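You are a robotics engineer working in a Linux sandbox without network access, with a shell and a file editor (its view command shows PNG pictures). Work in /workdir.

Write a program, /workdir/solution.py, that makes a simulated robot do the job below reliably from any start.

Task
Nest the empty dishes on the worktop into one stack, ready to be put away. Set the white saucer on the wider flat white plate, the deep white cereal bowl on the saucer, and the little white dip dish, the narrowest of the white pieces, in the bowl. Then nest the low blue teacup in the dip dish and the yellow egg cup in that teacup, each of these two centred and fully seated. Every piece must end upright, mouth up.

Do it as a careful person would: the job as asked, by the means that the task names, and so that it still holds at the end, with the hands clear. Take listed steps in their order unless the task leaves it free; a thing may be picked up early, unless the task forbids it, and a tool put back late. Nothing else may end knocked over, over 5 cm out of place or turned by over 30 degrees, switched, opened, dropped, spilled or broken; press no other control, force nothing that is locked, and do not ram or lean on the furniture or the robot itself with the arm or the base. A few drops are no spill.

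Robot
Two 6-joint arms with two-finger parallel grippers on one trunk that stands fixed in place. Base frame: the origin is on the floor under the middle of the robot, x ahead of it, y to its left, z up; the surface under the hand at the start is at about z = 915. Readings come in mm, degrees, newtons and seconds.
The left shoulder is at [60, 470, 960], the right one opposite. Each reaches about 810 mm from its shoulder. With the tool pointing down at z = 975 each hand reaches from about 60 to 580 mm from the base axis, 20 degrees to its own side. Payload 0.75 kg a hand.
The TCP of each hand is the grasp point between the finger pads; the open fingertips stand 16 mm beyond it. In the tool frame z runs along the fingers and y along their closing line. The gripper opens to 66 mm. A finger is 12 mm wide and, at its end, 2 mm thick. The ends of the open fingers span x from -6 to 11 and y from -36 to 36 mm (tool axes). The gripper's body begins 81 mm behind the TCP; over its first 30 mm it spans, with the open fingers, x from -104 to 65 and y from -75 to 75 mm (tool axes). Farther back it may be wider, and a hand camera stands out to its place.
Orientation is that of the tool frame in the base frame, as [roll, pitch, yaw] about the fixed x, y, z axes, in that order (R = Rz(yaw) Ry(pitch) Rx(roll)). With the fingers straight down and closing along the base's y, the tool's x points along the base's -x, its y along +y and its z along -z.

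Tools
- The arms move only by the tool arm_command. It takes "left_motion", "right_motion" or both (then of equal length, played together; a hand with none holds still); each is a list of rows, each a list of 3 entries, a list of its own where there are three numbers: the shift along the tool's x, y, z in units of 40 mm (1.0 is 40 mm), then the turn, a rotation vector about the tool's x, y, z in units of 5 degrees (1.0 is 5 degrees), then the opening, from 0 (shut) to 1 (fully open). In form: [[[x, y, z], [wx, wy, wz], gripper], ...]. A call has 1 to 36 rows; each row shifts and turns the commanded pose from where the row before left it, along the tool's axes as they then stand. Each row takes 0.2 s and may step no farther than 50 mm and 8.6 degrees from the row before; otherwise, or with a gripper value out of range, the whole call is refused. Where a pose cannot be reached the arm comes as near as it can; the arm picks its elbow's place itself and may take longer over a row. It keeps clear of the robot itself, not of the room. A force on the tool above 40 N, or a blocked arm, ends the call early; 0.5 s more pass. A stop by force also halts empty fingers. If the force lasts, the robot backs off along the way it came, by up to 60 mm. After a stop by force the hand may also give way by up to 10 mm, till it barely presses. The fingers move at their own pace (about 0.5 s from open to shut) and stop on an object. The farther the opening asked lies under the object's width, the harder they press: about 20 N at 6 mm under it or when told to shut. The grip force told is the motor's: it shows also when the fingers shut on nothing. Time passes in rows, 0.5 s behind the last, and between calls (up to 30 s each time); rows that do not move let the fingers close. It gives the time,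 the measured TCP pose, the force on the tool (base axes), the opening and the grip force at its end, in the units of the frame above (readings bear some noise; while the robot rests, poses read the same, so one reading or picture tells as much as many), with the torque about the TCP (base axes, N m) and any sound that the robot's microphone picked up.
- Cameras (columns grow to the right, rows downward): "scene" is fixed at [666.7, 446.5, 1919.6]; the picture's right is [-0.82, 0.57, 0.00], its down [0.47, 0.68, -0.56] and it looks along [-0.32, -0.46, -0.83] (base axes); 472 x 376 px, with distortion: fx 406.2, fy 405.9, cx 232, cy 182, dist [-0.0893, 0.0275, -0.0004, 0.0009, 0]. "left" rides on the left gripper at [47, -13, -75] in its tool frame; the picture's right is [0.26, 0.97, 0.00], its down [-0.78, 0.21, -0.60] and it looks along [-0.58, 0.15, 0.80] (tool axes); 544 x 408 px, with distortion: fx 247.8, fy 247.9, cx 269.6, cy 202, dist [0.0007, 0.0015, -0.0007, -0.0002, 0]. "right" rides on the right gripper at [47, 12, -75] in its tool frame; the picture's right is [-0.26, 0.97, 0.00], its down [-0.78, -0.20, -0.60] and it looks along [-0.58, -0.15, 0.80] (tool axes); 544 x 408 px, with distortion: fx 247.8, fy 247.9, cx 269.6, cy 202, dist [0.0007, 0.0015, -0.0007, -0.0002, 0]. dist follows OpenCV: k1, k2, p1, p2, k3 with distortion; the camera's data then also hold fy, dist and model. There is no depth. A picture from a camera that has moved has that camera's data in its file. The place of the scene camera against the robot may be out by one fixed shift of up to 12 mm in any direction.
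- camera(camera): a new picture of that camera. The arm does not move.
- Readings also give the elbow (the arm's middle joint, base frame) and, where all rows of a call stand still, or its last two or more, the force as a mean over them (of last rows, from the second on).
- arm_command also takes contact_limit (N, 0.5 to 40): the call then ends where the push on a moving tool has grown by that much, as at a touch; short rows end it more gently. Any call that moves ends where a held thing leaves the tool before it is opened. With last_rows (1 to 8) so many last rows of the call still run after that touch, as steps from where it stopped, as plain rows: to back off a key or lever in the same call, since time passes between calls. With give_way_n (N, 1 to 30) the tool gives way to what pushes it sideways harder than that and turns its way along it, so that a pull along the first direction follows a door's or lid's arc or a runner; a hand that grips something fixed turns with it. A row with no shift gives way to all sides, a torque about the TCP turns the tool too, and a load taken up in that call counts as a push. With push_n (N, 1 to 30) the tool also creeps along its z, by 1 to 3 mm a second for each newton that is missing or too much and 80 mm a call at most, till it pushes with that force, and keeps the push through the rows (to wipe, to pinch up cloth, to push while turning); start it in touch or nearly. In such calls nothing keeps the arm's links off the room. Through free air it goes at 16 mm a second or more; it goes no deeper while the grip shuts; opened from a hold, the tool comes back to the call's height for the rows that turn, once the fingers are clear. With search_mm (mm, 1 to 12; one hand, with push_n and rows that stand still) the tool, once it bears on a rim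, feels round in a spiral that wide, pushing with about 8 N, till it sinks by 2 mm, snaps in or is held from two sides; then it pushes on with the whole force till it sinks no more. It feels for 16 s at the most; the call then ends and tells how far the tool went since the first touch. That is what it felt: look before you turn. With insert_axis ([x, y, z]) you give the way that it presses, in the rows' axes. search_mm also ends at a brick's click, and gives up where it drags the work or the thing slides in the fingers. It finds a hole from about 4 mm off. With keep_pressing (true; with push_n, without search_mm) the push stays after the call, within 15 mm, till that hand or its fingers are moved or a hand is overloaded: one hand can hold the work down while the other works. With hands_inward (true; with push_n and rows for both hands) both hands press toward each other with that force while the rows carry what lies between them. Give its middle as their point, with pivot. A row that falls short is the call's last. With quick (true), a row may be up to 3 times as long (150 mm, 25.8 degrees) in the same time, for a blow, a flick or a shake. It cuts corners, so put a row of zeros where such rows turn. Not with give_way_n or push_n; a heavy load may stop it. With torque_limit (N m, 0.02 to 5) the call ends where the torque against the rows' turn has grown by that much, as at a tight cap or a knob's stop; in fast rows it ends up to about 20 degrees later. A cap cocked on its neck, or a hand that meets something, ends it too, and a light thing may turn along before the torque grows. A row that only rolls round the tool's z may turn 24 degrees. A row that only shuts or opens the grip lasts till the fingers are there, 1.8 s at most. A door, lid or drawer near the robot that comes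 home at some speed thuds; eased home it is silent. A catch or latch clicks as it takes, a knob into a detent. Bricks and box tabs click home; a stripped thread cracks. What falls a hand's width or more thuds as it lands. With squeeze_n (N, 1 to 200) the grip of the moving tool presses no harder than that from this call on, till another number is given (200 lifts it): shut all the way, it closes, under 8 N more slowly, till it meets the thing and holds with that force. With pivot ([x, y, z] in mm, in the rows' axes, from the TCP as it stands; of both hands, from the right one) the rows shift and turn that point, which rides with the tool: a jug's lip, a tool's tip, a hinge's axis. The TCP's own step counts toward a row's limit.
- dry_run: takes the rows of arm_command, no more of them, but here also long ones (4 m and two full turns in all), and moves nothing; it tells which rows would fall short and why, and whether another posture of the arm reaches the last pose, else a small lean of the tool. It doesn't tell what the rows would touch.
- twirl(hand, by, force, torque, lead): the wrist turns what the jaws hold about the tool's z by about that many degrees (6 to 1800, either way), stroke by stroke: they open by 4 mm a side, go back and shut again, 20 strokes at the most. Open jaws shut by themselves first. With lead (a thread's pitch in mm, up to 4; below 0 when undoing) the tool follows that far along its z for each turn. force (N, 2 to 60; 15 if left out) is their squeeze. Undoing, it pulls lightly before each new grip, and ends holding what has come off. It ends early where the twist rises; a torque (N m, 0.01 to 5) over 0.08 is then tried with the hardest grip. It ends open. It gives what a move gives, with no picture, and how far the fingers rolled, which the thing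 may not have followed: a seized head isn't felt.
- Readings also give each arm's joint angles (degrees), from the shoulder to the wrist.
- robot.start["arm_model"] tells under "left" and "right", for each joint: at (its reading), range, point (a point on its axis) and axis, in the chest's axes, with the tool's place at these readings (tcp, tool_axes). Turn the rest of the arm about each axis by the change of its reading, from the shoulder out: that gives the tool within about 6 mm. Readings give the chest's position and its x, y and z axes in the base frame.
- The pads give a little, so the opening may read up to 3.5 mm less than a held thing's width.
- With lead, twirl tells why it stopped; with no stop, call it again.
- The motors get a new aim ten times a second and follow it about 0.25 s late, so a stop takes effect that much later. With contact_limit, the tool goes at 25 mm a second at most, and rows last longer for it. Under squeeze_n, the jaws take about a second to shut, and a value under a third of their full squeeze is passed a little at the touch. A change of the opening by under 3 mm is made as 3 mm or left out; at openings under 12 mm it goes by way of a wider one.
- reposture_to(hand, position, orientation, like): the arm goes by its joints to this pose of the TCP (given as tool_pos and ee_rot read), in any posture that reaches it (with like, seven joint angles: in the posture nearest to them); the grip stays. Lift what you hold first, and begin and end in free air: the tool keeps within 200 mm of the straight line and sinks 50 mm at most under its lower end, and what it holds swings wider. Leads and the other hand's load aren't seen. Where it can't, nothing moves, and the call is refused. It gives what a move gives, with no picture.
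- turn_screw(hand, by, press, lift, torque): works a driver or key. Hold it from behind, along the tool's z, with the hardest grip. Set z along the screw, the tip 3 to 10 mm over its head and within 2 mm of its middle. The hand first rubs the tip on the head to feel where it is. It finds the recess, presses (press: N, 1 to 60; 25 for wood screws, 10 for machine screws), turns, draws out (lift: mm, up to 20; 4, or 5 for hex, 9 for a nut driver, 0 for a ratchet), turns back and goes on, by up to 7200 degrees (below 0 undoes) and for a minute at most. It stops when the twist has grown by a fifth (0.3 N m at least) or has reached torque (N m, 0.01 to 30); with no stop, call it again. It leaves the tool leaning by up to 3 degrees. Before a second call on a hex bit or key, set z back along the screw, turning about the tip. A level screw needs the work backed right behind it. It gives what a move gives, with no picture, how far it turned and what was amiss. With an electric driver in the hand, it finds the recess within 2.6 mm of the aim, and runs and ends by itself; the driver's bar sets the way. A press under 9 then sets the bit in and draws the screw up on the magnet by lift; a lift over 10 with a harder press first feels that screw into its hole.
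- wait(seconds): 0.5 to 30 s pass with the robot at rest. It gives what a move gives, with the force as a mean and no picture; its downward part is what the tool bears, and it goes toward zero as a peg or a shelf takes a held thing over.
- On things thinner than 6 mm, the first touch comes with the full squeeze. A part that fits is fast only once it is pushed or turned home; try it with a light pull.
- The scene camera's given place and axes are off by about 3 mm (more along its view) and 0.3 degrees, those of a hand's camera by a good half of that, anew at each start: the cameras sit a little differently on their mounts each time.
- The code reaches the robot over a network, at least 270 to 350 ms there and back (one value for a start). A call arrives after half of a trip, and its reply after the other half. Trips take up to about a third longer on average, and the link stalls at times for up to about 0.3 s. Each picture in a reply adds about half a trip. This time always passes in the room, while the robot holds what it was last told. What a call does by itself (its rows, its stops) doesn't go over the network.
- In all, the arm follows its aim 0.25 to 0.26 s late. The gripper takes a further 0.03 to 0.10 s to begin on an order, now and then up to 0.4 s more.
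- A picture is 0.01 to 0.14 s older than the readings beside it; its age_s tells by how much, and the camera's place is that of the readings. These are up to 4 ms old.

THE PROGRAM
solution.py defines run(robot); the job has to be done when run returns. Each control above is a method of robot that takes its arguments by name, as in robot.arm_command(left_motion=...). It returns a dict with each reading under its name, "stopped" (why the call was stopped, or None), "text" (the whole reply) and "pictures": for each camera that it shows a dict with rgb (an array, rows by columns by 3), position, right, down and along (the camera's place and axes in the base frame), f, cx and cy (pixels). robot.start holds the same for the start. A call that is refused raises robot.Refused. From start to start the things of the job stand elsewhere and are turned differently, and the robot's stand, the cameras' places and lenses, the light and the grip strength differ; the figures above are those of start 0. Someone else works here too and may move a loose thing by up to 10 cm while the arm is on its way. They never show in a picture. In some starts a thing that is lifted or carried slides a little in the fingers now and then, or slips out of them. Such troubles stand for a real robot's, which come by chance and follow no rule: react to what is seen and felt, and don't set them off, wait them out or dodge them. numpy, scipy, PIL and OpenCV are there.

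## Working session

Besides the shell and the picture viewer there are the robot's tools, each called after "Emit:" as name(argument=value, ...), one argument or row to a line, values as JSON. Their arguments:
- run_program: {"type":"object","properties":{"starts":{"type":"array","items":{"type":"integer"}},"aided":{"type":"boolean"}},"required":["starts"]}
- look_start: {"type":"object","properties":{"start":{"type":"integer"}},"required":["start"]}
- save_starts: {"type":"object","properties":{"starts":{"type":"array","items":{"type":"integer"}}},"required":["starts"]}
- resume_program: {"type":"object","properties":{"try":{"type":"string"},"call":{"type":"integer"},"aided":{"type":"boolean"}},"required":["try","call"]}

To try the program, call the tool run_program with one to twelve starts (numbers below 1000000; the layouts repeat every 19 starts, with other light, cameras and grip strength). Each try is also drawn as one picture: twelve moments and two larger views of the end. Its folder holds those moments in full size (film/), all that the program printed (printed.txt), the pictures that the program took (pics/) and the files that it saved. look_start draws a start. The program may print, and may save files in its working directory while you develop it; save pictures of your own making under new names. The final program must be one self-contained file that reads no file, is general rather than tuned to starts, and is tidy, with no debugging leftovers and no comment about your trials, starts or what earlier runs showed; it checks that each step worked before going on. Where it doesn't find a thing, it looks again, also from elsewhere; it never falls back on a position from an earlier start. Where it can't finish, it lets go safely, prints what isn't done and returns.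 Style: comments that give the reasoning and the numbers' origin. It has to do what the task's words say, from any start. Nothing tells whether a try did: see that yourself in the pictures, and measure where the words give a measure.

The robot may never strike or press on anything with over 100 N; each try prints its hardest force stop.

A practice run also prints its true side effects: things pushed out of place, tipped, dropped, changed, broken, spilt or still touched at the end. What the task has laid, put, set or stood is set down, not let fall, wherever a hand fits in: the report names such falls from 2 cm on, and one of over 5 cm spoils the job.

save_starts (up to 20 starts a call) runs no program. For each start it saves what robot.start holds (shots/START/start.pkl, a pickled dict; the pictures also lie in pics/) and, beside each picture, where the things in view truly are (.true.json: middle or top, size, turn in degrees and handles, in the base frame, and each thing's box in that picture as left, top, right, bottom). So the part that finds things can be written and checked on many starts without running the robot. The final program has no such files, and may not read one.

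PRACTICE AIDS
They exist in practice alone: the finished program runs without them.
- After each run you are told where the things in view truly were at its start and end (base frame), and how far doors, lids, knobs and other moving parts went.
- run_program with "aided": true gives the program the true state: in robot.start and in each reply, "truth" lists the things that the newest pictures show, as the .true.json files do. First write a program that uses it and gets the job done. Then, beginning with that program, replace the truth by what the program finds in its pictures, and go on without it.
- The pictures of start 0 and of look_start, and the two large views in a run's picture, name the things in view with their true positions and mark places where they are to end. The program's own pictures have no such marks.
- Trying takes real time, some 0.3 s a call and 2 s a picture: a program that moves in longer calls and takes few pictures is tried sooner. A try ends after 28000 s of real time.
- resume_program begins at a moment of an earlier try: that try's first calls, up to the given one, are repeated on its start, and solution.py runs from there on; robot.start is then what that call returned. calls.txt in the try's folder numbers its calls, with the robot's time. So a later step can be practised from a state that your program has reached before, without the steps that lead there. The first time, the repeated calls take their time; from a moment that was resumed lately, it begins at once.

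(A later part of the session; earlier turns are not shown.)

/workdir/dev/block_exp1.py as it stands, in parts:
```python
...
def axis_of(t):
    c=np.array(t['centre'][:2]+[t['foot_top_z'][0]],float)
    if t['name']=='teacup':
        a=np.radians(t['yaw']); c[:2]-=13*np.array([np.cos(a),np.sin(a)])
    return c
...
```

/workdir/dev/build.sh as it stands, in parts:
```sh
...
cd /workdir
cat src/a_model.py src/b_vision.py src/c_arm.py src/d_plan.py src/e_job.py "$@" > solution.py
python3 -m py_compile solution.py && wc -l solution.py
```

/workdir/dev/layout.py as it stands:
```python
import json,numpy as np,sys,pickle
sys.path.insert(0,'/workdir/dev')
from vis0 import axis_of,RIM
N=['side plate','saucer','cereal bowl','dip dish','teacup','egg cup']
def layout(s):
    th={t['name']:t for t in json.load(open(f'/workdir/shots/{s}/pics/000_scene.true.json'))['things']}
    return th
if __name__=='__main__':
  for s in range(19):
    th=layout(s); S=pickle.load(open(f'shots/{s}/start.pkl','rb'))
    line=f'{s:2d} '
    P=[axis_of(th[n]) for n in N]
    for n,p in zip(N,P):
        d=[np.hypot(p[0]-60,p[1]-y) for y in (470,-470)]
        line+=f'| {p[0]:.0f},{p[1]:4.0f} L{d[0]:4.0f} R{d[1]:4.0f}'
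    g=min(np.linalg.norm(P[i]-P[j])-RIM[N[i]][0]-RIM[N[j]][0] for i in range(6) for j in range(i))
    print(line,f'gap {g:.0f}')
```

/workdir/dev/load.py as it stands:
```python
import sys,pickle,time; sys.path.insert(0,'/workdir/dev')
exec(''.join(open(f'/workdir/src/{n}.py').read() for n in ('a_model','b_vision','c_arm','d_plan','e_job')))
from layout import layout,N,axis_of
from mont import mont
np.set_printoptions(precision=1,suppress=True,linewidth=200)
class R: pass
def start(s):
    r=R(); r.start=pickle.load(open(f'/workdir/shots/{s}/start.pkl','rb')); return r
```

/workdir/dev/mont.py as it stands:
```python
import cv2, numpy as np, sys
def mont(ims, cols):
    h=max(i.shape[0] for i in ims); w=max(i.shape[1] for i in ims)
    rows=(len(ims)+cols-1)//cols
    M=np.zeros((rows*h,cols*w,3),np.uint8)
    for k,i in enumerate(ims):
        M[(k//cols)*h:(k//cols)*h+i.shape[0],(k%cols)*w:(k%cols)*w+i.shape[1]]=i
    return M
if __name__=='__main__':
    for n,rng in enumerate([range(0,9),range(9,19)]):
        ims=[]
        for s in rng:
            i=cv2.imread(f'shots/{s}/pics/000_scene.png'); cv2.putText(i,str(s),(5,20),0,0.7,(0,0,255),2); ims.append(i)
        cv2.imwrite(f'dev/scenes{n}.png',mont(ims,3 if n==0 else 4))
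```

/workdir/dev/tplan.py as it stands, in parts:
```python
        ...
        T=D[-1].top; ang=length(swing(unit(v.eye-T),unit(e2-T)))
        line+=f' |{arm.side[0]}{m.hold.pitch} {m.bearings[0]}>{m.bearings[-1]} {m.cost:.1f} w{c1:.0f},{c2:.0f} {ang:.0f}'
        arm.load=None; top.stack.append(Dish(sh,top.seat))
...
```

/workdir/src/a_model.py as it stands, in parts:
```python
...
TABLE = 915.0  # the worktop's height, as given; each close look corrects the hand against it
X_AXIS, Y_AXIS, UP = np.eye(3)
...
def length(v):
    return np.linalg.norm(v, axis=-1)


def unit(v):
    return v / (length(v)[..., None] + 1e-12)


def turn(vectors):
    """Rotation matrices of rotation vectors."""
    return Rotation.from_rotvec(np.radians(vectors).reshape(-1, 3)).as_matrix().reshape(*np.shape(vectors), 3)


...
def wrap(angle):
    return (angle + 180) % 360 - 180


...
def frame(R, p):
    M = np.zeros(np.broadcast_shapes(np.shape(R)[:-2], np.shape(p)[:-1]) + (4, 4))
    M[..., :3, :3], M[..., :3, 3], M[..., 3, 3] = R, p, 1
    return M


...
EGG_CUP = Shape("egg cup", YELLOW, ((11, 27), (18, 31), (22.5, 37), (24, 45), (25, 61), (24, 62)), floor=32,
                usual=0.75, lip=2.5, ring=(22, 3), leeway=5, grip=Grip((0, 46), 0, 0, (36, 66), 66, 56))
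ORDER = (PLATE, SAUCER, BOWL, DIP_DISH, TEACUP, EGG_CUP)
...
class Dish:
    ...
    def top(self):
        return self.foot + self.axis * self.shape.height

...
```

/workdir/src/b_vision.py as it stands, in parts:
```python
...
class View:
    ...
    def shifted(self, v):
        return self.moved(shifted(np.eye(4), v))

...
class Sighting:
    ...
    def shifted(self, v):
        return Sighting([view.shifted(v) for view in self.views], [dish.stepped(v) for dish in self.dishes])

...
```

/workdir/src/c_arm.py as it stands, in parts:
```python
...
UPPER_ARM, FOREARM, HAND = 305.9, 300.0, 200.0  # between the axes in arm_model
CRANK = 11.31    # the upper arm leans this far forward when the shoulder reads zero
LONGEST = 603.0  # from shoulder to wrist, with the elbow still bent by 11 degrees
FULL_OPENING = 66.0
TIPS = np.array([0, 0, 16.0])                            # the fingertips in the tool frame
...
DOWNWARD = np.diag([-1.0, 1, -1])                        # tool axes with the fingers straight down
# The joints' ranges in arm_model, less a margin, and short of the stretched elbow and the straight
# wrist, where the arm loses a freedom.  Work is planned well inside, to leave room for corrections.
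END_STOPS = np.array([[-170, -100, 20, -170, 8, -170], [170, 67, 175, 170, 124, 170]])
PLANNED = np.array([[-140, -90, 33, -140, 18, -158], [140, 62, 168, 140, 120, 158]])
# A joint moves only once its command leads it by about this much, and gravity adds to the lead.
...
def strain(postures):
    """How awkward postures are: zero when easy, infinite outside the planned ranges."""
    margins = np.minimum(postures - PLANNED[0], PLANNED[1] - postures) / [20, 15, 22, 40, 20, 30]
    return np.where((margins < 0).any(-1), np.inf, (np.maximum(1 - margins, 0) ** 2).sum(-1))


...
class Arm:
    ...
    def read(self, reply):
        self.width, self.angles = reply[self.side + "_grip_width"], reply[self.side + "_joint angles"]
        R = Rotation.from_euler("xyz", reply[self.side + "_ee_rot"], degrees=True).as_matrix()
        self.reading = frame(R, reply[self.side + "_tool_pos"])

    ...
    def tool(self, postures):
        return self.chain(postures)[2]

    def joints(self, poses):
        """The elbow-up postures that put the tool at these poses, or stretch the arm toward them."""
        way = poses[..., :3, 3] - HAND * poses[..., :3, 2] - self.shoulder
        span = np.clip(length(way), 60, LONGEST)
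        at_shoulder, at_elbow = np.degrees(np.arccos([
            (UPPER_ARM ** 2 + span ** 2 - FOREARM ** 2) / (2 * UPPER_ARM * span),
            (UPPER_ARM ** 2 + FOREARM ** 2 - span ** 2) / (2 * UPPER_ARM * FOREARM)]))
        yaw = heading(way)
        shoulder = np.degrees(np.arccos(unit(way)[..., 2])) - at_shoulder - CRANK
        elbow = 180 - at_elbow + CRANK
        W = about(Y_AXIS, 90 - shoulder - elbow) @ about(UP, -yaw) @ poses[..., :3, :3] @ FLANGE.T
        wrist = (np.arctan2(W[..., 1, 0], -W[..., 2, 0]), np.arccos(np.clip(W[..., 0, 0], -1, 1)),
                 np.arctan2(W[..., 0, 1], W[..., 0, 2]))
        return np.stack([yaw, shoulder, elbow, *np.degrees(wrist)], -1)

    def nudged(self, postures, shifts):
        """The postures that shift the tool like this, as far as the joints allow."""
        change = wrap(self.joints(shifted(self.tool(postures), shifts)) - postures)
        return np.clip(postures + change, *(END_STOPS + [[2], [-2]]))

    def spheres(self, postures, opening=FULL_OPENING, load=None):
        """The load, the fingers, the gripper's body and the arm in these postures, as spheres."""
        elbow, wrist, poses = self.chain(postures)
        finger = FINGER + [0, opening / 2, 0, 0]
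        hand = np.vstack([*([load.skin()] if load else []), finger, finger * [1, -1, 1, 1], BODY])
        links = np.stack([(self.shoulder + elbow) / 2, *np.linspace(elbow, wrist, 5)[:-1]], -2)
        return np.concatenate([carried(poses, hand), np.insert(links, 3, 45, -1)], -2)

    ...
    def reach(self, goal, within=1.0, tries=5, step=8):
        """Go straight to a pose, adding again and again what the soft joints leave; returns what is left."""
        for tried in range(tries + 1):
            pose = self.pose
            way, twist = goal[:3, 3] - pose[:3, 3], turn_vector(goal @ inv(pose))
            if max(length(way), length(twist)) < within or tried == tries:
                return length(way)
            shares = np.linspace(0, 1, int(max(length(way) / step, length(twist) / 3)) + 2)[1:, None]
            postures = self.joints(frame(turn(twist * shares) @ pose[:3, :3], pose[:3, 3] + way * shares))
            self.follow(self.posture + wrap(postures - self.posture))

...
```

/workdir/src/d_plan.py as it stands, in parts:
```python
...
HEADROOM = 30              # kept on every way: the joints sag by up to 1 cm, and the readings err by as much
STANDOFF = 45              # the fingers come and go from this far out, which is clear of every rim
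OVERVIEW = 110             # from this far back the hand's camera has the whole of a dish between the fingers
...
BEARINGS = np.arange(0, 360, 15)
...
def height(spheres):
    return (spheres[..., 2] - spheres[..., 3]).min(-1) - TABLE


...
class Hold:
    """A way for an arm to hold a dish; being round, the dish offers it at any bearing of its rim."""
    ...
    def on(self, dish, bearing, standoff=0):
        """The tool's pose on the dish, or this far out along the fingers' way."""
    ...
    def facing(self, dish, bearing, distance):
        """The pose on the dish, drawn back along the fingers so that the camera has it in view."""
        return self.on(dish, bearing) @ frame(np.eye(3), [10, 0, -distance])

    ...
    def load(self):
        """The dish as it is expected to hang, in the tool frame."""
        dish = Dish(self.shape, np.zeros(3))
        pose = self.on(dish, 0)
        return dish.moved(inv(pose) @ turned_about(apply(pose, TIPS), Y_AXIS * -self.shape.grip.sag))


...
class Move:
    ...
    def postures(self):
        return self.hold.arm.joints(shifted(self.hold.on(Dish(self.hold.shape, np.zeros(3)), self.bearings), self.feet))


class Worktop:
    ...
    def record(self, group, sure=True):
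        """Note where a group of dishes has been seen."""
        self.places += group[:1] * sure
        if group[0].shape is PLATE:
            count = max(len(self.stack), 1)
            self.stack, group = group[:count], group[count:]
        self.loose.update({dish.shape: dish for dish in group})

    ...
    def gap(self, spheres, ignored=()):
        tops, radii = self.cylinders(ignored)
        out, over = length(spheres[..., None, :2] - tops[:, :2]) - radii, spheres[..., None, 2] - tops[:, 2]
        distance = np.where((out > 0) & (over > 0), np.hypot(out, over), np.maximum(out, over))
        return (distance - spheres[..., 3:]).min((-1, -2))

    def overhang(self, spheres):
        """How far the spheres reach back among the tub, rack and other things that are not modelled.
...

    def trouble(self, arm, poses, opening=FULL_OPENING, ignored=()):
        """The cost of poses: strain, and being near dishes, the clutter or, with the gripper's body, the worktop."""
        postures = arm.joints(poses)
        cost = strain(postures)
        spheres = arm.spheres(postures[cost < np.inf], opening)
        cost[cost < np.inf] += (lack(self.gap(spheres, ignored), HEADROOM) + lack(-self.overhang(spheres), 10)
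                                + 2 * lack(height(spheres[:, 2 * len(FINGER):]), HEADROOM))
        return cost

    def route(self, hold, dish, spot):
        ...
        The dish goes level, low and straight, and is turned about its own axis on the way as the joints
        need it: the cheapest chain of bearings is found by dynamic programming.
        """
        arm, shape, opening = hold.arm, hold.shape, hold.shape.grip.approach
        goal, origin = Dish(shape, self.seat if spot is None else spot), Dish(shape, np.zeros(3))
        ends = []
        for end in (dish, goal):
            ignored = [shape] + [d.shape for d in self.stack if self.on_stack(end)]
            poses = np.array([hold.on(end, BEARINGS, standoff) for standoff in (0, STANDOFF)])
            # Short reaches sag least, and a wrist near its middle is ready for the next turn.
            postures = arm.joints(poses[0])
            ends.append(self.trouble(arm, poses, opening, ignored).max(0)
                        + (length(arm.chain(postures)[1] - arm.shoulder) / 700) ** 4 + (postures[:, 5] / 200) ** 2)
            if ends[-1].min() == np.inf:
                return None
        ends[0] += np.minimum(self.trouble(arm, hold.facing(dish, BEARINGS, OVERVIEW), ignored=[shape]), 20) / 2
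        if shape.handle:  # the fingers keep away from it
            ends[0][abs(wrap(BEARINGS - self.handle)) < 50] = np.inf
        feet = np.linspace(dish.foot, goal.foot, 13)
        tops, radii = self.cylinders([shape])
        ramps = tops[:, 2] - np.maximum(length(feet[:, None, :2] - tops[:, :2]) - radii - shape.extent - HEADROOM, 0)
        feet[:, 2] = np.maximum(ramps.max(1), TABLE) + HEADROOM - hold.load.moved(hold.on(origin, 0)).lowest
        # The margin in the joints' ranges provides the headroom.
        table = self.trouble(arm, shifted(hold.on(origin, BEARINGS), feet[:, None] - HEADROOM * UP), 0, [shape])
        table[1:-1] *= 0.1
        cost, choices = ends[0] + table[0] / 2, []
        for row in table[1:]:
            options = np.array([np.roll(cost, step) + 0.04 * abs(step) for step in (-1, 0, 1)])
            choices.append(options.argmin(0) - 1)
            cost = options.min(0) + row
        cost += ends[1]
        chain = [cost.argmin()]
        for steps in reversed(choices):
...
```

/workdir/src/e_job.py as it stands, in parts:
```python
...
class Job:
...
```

```bash
cd /workdir; python3 - <<'E'
p='src/c_arm.py'; s=open(p).read()
s=s.replace('''LONGEST = 603.0  # from shoulder to wrist, with the elbow still bent by 11 degrees
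''','''# The joints' friction reads as a force of 11.5 N over the sine of half the elbow's bend.  With the wrist
# this far from the shoulder, that is 35 N; a straighter arm would be stopped at 40 N in free air.
LONGEST = 571.0
''')
s=s.replace('''and short of the stretched elbow and the straight
# wrist, where the arm loses a freedom.''','''and short of the stretched elbow and of the straight
# wrist, where the arm loses a freedom.''')
s=s.replace("END_STOPS = np.array([[-170, -100, 20,","END_STOPS = np.array([[-170, -100, 44,").replace("PLANNED = np.array([[-140, -90, 33,","PLANNED = np.array([[-140, -90, 50,")
s=s.replace("/ [20, 15, 22, 40, 20, 30]","/ [20, 15, 12, 40, 20, 30]")
s=s.replace('''        """The elbow-up postures that put the tool at these poses, or stretch the arm toward them."""
        way = poses[..., :3, 3] - HAND * poses[..., :3, 2] - self.shoulder
        span = np.clip(length(way), 60, LONGEST)
''','''        """The elbow-up postures that put the tool at these poses, or stretch the arm toward them."""
        way = poses[..., :3, 3] - HAND * poses[..., :3, 2] - self.shoulder
        span = np.clip(length(way), 60, UPPER_ARM + FOREARM - 1)
''')
s=s.replace('''    def nudged(self, postures, shifts):
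        """The postures that shift the tool like this, as far as the joints allow."""
        change = wrap(self.joints(shifted(self.tool(postures), shifts)) - postures)
''','''    def eased(self, poses, most=15):
        """These poses, with the hand leant toward the shoulder by up to so many degrees where they are out of reach."""
        way, fingers = poses[..., :3, 3] - self.shoulder, poses[..., :3, 2]
        cosines = (length(way) ** 2 + HAND ** 2 - LONGEST ** 2) / (2 * HAND * length(way)), (unit(way) * fingers).sum(-1)
        allowed, angle = np.degrees(np.arccos(np.clip(cosines, -1, 1)))
        lean = unit(np.cross(fingers, way)) * np.clip(angle - allowed, 0, most)[..., None]
        return frame(turn(lean) @ poses[..., :3, :3], poses[..., :3, 3])

    def nudged(self, postures, shifts):
        """The postures that shift the tool like this, as far as the joints allow."""
        change = wrap(self.joints(self.eased(shifted(self.tool(postures), shifts))) - postures)
''')
s=s.replace('''        for tried in range(tries + 1):
            pose = self.pose
''','''        goal = self.eased(goal)
        for tried in range(tries + 1):
            pose = self.pose
''')
open(p,'w').write(s)
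p='src/d_plan.py'; s=open(p).read()
s=s.replace('''        return self.hold.arm.joints(shifted(self.hold.on(Dish(self.hold.shape, np.zeros(3)), self.bearings), self.feet))
''','''        poses = shifted(self.hold.on(Dish(self.hold.shape, np.zeros(3)), self.bearings), self.feet)
        return self.hold.arm.joints(self.hold.arm.eased(poses))
''')
s=s.replace('''    def trouble(self, arm, poses, opening=FULL_OPENING, ignored=()):''','''    def trouble(self, arm, poses, opening=FULL_OPENING, ignored=(), lean=0):''')
s=s.replace('''        postures = arm.joints(poses)
        cost = strain(postures)
''','''        postures = arm.joints(arm.eased(poses, lean))
        cost = strain(postures)
''')
s=s.replace('''            poses = np.array([hold.on(end, BEARINGS, standoff) for standoff in (0, STANDOFF)])
            # Short reaches sag least, and a wrist near its middle is ready for the next turn.
            postures = arm.joints(poses[0])
            ends.append(self.trouble(arm, poses, opening, ignored).max(0)
''','''            on, off = (self.trouble(arm, hold.on(end, BEARINGS, standoff), opening, ignored, lean)
                       for standoff, lean in ((0, 0), (STANDOFF, 6)))
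            # Short reaches sag least, and a wrist near its middle is ready for the next turn.
            postures = arm.joints(hold.on(end, BEARINGS))
            ends.append(np.maximum(on, off)
''')
s=s.replace('''        # The margin in the joints' ranges provides the headroom.
        table = self.trouble(arm, shifted(hold.on(origin, BEARINGS), feet[:, None] - HEADROOM * UP), 0, [shape])
''','''        table = self.trouble(arm, shifted(hold.on(origin, BEARINGS), feet[:, None]), 0, [shape], lean=15)
''')
open(p,'w').write(s)
E
cd dev; sed -i 's/{m.cost:.1f} w/{m.cost:.1f} e{arm.joints(m.hold.on(Dish(sh,top.seat),m.bearings[-1]))[2]:.0f} w/' tplan.py; (timeout 570 python3 tplan.py 0 1 2 3 4 5 6 7 8 > /tmp/a.txt & timeout 570 python3 tplan.py 9 10 11 12 13 14 15 16 17 18 > /tmp/b.txt; wait); cat /tmp/a.txt /tmp/b.txt
```

```text
 0 |l0 180>150 2.5 e75 w0,1 37 |r0 225>255 0.3 e116 w0,2 41 |r-12 270>285 0.6 e108 w1,2 43 |l-36 105>45 4.2 e55 w1,2 40 |r-36 105>135 2.8 e117 w2,4 45 1s
 1 |l0 120>105 1.4 e128 w0,1 35 |r0 210>255 0.7 e82 w0,1 47 |r-24 270>300 1.1 e77 w0,1 37 |l-24 135>75 1.2 e93 w1,2 43 (r-60 5.4 320,-345) |r-36 315>330 1.4 e80 w2,3 38 5s
 2 |l0 195>165 2.4 e90 w1,2 34 |r0 255>255 0.4 e80 w1,1 39 |r-24 240>285 1.1 e78 w1,2 29 |l-36 105>60 1.7 e77 w1,2 43 (r-48 4.0 320,-370) |r-36 300>315 1.4 e81 w2,3 40 5s
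 3 |l0 120>105 0.7 e97 w1,1 37 |r-24 270>270 0.9 e72 w1,2 43 |r-24 240>285 3.9 e53 w1,2 42 |l-36 105>75 1.9 e72 w1,2 43 NONE 52s
 4 |l0 135>105 0.7 e103 w1,1 37 |r-12 255>255 0.7 e67 w1,1 38 (r-36 1.6 370,-345) |r-24 285>285 2.9 e55 w1,2 42 |l-36 120>60 1.8 e79 w1,2 43 (r-66 7.2 370,-345) |r-36 135>135 3.4 e60 w2,3 40 7s
 5 |l0 105>90 0.5 e131 w0,2 41 |r-12 270>270 0.7 e68 w0,1 44 (r-36 2.3 320,-70) |l-24 195>195 1.7 e110 w2,3 41 |l0 180>180 0.8 e89 w2,3 44 (r-60 4.5 320,-70) |l-36 45>45 1.4 e112 w3,3 42 8s
 6 |l0 165>165 2.3 e94 w1,2 34 |r0 240>255 0.5 e77 w1,1 38 |r-24 240>285 1.4 e75 w1,2 42 |l-36 105>60 1.6 e80 w1,2 43 (r-66 7.7 320,-320) |r-36 135>135 1.4 e77 w2,3 40 5s
 7 |l0 150>105 1.9 e86 w0,1 37 |r0 255>255 0.3 e93 w1,2 42 |r-12 150>150 0.8 e79 w3,3 43 (l-12 1.0 370,105) |r-36 180>165 2.8 e101 w2,4 44 (r-48 3.9 345,-345) |r-24 120>120 0.7 e82 w2,4 45 41s
 8 |l0 135>120 1.9 e84 w0,1 35 |r0 255>255 0.4 e75 w1,3 44 |r-24 240>285 1.3 e76 w1,3 27 (l-36 1.8 345,80) |r-36 330>300 1.8 e84 w2,3 28 |r-36 300>300 1.5 e78 w3,4 44 35s
 9 |r0 210>180 2.6 e116 w2,4 29 |r0 240>240 0.3 e95 w2,3 30 |r-12 150>150 0.9 e82 w3,4 44 (r-48 4.8 320,-420) |r-12 270>270 0.4 e81 w2,4 30 NONE 59s
10 |l0 105>105 1.8 e99 w0,0 42 |r0 255>255 0.3 e102 w1,1 38 |r-12 285>285 0.6 e92 w1,2 40 |l-36 105>60 2.9 e65 w1,1 40 |r-36 105>135 1.5 e103 w3,4 45 1s
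11 |r0 270>270 1.5 e103 w0,2 35 |r0 240>255 0.4 e85 w1,2 41 |r-24 135>150 1.1 e82 w3,3 44 |l-36 255>180 6.3 e63 w1,3 42 |r-36 300>300 2.5 e85 w3,5 31 1s
12 |l0 180>135 4.2 e59 w0,2 35 |r0 240>240 0.4 e76 w2,3 30 |r-24 240>270 1.9 e74 w2,3 29 (l-48 3.3 370,5) |r-36 285>285 1.6 e83 w2,3 45 (r60 13.4 370,-420) |r-36 120>120 1.4 e77 w4,5 29 8s
13 |l0 105>105 0.9 e125 w0,1 35 |r0 225>255 0.7 e72 w0,1 39 |r-24 150>180 2.6 e67 w2,2 37 |l-24 225>210 1.1 e87 w2,3 43 |l-36 240>225 3.3 e97 w2,3 42 1s
14 |l0 135>90 1.0 e95 w0,1 37 |r0 225>255 0.5 e92 w1,1 38 |r-12 150>180 0.9 e79 w2,3 39 |l-36 105>60 1.8 e74 w1,1 40 (r-48 4.0 320,-370) |r-24 315>315 0.8 e79 w2,3 40 6s
15 |l0 120>90 0.6 e113 w0,1 37 |r0 225>255 0.6 e71 w0,1 39 |r-24 270>300 3.4 e66 w1,1 38 |l-12 195>180 1.0 e78 w2,3 55 (r-66 65.4 320,-345) |r-36 135>150 2.1 e70 w2,3 38 5s
16 |l0 135>90 0.7 e108 w0,1 37 |r0 255>255 0.5 e75 w0,1 46 |r-24 135>180 2.1 e70 w2,2 37 |l-24 210>195 1.4 e81 w2,3 42 (r-60 16.2 320,-345) |r-36 315>330 1.6 e74 w2,3 40 4s
17 |l0 180>180 2.2 e105 w1,3 44 |r-36 255>285 3.8 e50 w0,1 40 (r-36 1.6 320,5) |l-12 75>90 0.9 e76 w1,3 31 |l-24 225>225 1.2 e77 w3,3 44 (r-66 7.4 320,80) |l-24 45>45 1.0 e76 w2,4 44 8s
18 |l0 165>135 0.6 e153 w3,8 15 |l0 105>120 0.3 e125 w3,8 15 |l-24 195>225 1.2 e132 w5,7 29 |l-24 135>105 0.9 e128 w4,9 15 |l-36 75>75 1.3 e132 w6,10 15 1s
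```

```bash
cd /workdir; python3 - <<'E'
p='src/c_arm.py'; s=open(p).read()
s=s.replace("that is 35 N;","that is 37 N;").replace("LONGEST = 571.0","LONGEST = 576.0")
s=s.replace("END_STOPS = np.array([[-170, -100, 44,","END_STOPS = np.array([[-170, -100, 41,").replace("PLANNED = np.array([[-140, -90, 50, -140, 18,","PLANNED = np.array([[-140, -90, 47, -140, 14,")
s=s.replace("/ [20, 15, 12, 40, 20, 30]","/ [20, 15, 15, 40, 20, 30]")
open(p,'w').write(s)
E
cd dev; cat > tdbg.py <<'E'
from load import *
for s in (3,9,12,15,16,17,4,6):
    r=start(s); job=Job(r); top=job.top; th=layout(s)
    for sh,n in zip(ORDER,N):
        top.record([Dish(sh,np.r_[axis_of(th[n])[:2],TABLE])])
    for sh in ORDER[1:5]:
        top.loose.pop(sh); top.stack.append(Dish(sh,top.seat))
    dish=top.loose[EGG_CUP]; arm=job.arms[1]; B=np.arange(0,360,5)
    print(s,length((dish.foot-arm.shoulder)[:2]).round())
    for pitch in (-54,-60,-63,-66,-70):
        h=Hold(arm,EGG_CUP,pitch,1); line=f'  {pitch}'
        P=h.on(dish,B); c=top.trouble(arm,P,66,[EGG_CUP]); i=c.argmin(); q=arm.joints(P[i])
        if c[i]==np.inf: continue
        sp=arm.spheres(q)
        print(line,B[np.isfinite(c)],'c %.1f'%c[i],q.round(),'gap %.0f over %.0f h %.0f'%(top.gap(sp,[EGG_CUP]),top.overhang(sp),height(sp[12:])),'off %.1f'%top.trouble(arm,h.on(dish,B[i:i+1],STANDOFF),66,[EGG_CUP],6)[0],'face %.1f'%top.trouble(arm,h.facing(dish,B[i:i+1],OVERVIEW),66,[EGG_CUP])[0])
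E
python3 tdbg.py
```

```text
3 734.0
  -60 [105 110 115 120 125] c 1.2 [25. 49. 50.  1. 21. -1.] gap 25 over -21 h 37 off 1.3 face inf
  -63 [100 105 110 115 120 125 130] c 1.1 [ 28.  49.  52. -34.  20.  39.] gap 25 over -32 h 31 off 1.2 face 0.9
  -66 [ 95 100 105 125 130 135] c 1.3 [ 29.  49.  53. -54.  22.  60.] gap 25 over -34 h 25 off 1.1 face 0.4
  -70 [ 90  95 100 130 135 140] c 3.0 [ 31.  50.  53. -72.  26.  80.] gap 24 over -37 h 17 off 1.0 face 0.0
9 747.0
  -66 [100 115 120] c 2.1 [ 20.  51.  49. -34.  17.  37.] gap 24 over -34 h 25 off 1.7 face inf
  -70 [ 90  95 120 125] c 3.8 [ 14.  51.  51.  63.  17. -67.] gap 24 over -8 h 17 off 1.6 face 0.5
12 719.0
  -54 [100 105 110 115 120] c 0.8 [22. 47. 50. -3. 29.  3.] gap 26 over -30 h 49 off 1.0 face 0.3
  -60 [ 90  95 100 105 110 115 120 125 130 135] c 0.5 [ 26.  47.  53. -42.  28.  49.] gap 26 over -38 h 37 off 1.0 face 3.3
  -63 [ 85  90  95 100 105 120 125 130 135] c 0.8 [ 18.  44.  60.  38.  17. -42.] gap 28 over -7 h 31 off 0.6 face inf
  -66 [ 85  90  95 100 125 130 135 140] c 1.7 [ 17.  45.  61.  61.  19. -67.] gap 27 over 1 h 25 off 1.2 face 0.5
  -70 [ 80  85  90  95 100 125 130 135 140] c 3.4 [ 17.  45.  64.  82.  17. -88.] gap 28 over -1 h 17 off 1.1 face 0.4
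15 740.0
  -63 [115 120 125 130 135] c 1.4 [ 37.  50.  49. -31.  21.  35.] gap 24 over -22 h 31 off 1.4 face 0.9
  -66 [110 115 135 140] c 1.6 [ 39.  51.  50. -51.  22.  56.] gap 24 over -29 h 25 off 1.3 face 0.4
  -70 [105 110 135 140 145] c 3.3 [ 39.  50.  54. -69.  19.  74.] gap 24 over -29 h 17 off 1.2 face 0.3
16 731.0
  -60 [100 105 110 115 120 125 130] c 1.0 [ 27.  48.  51. -17.  22.  19.] gap 25 over -30 h 37 off 1.2 face inf
  -63 [ 95 100 105 110 115 120 125 130 135] c 0.9 [ 29.  48.  53. -37.  21.  42.] gap 26 over -32 h 31 off 1.1 face 0.8
  -66 [ 95 100 105 125 130 135] c 1.1 [ 31.  49.  54. -57.  23.  63.] gap 25 over -34 h 25 off 1.0 face 0.3
  -70 [ 90  95 100 130 135 140] c 2.9 [ 32.  50.  54. -73.  27.  81.] gap 24 over -37 h 17 off 0.8 face 0.0
17 733.0
  -60 [115 120 125 130 135] c 1.2 [ 36.  49.  49. -25.  24.  28.] gap 25 over -21 h 37 off 1.2 face 0.7
  -63 [105 110 115 120 125 130 135 140] c 1.0 [ 38.  49.  51. -42.  24.  48.] gap 25 over -29 h 31 off 1.2 face 0.4
  -66 [105 110 115 135 140 145] c 1.2 [ 38.  49.  54. -54.  21.  59.] gap 25 over -29 h 25 off 1.0 face 0.5
  -70 [100 105 110 135 140 145 150] c 2.9 [ 40.  50.  54. -73.  24.  80.] gap 25 over -31 h 17 off 0.8 face 0.1
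4 731.0
  -60 [105 110 115 120 125 130 135] c 1.0 [ 28.  48.  51.  16.  22. -18.] gap 25 over -23 h 37 off 1.2 face inf
  -63 [100 105 110 115 120 125 130 135 140] c 0.9 [ 34.  49.  51. -45.  25.  51.] gap 25 over -32 h 31 off 1.1 face 0.3
  -66 [100 105 110 130 135 140] c 1.1 [ 25.  48.  54.  56.  22. -63.] gap 25 over -12 h 25 off 0.9 face 0.3
  -70 [ 95 100 105 135 140 145] c 2.8 [ 36.  50.  55. -73.  26.  81.] gap 25 over -34 h 17 off 0.8 face 0.0
6 736.0
  -60 [115 120 125 130] c 1.4 [ 34.  50.  48. -20.  24.  22.] gap 25 over -21 h 37 off 1.3 face 0.8
  -63 [110 115 120 125 130 135] c 1.2 [ 36.  50.  50. -38.  23.  43.] gap 25 over -29 h 31 off 1.3 face 0.6
  -66 [105 110 115 130 135 140] c 1.4 [ 37.  50.  50. -55.  25.  62.] gap 24 over -32 h 25 off 1.2 face 0.2
  -70 [100 105 110 135 140 145] c 3.1 [ 38.  50.  54. -71.  22.  78.] gap 24 over -31 h 17 off 1.0 face 0.9
```

```bash
cd /workdir; python3 - <<'E'
import pickle,cv2,numpy as np
log,P=pickle.load(open('runs/014_start13/log.pkl','rb'))
ims=[]
for n in (54,60,121,128,133,136):
    im=cv2.imdecode(P[n]['rgb'],1)[:,:,::-1]
    ims.append(cv2.resize(im[70:290,160:400],None,fx=2,fy=2,interpolation=cv2.INTER_CUBIC))
cv2.imwrite('dev/v.png',np.vstack([np.hstack(ims[:3]),np.hstack(ims[3:])]))
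E
```

```text
(no output)
```

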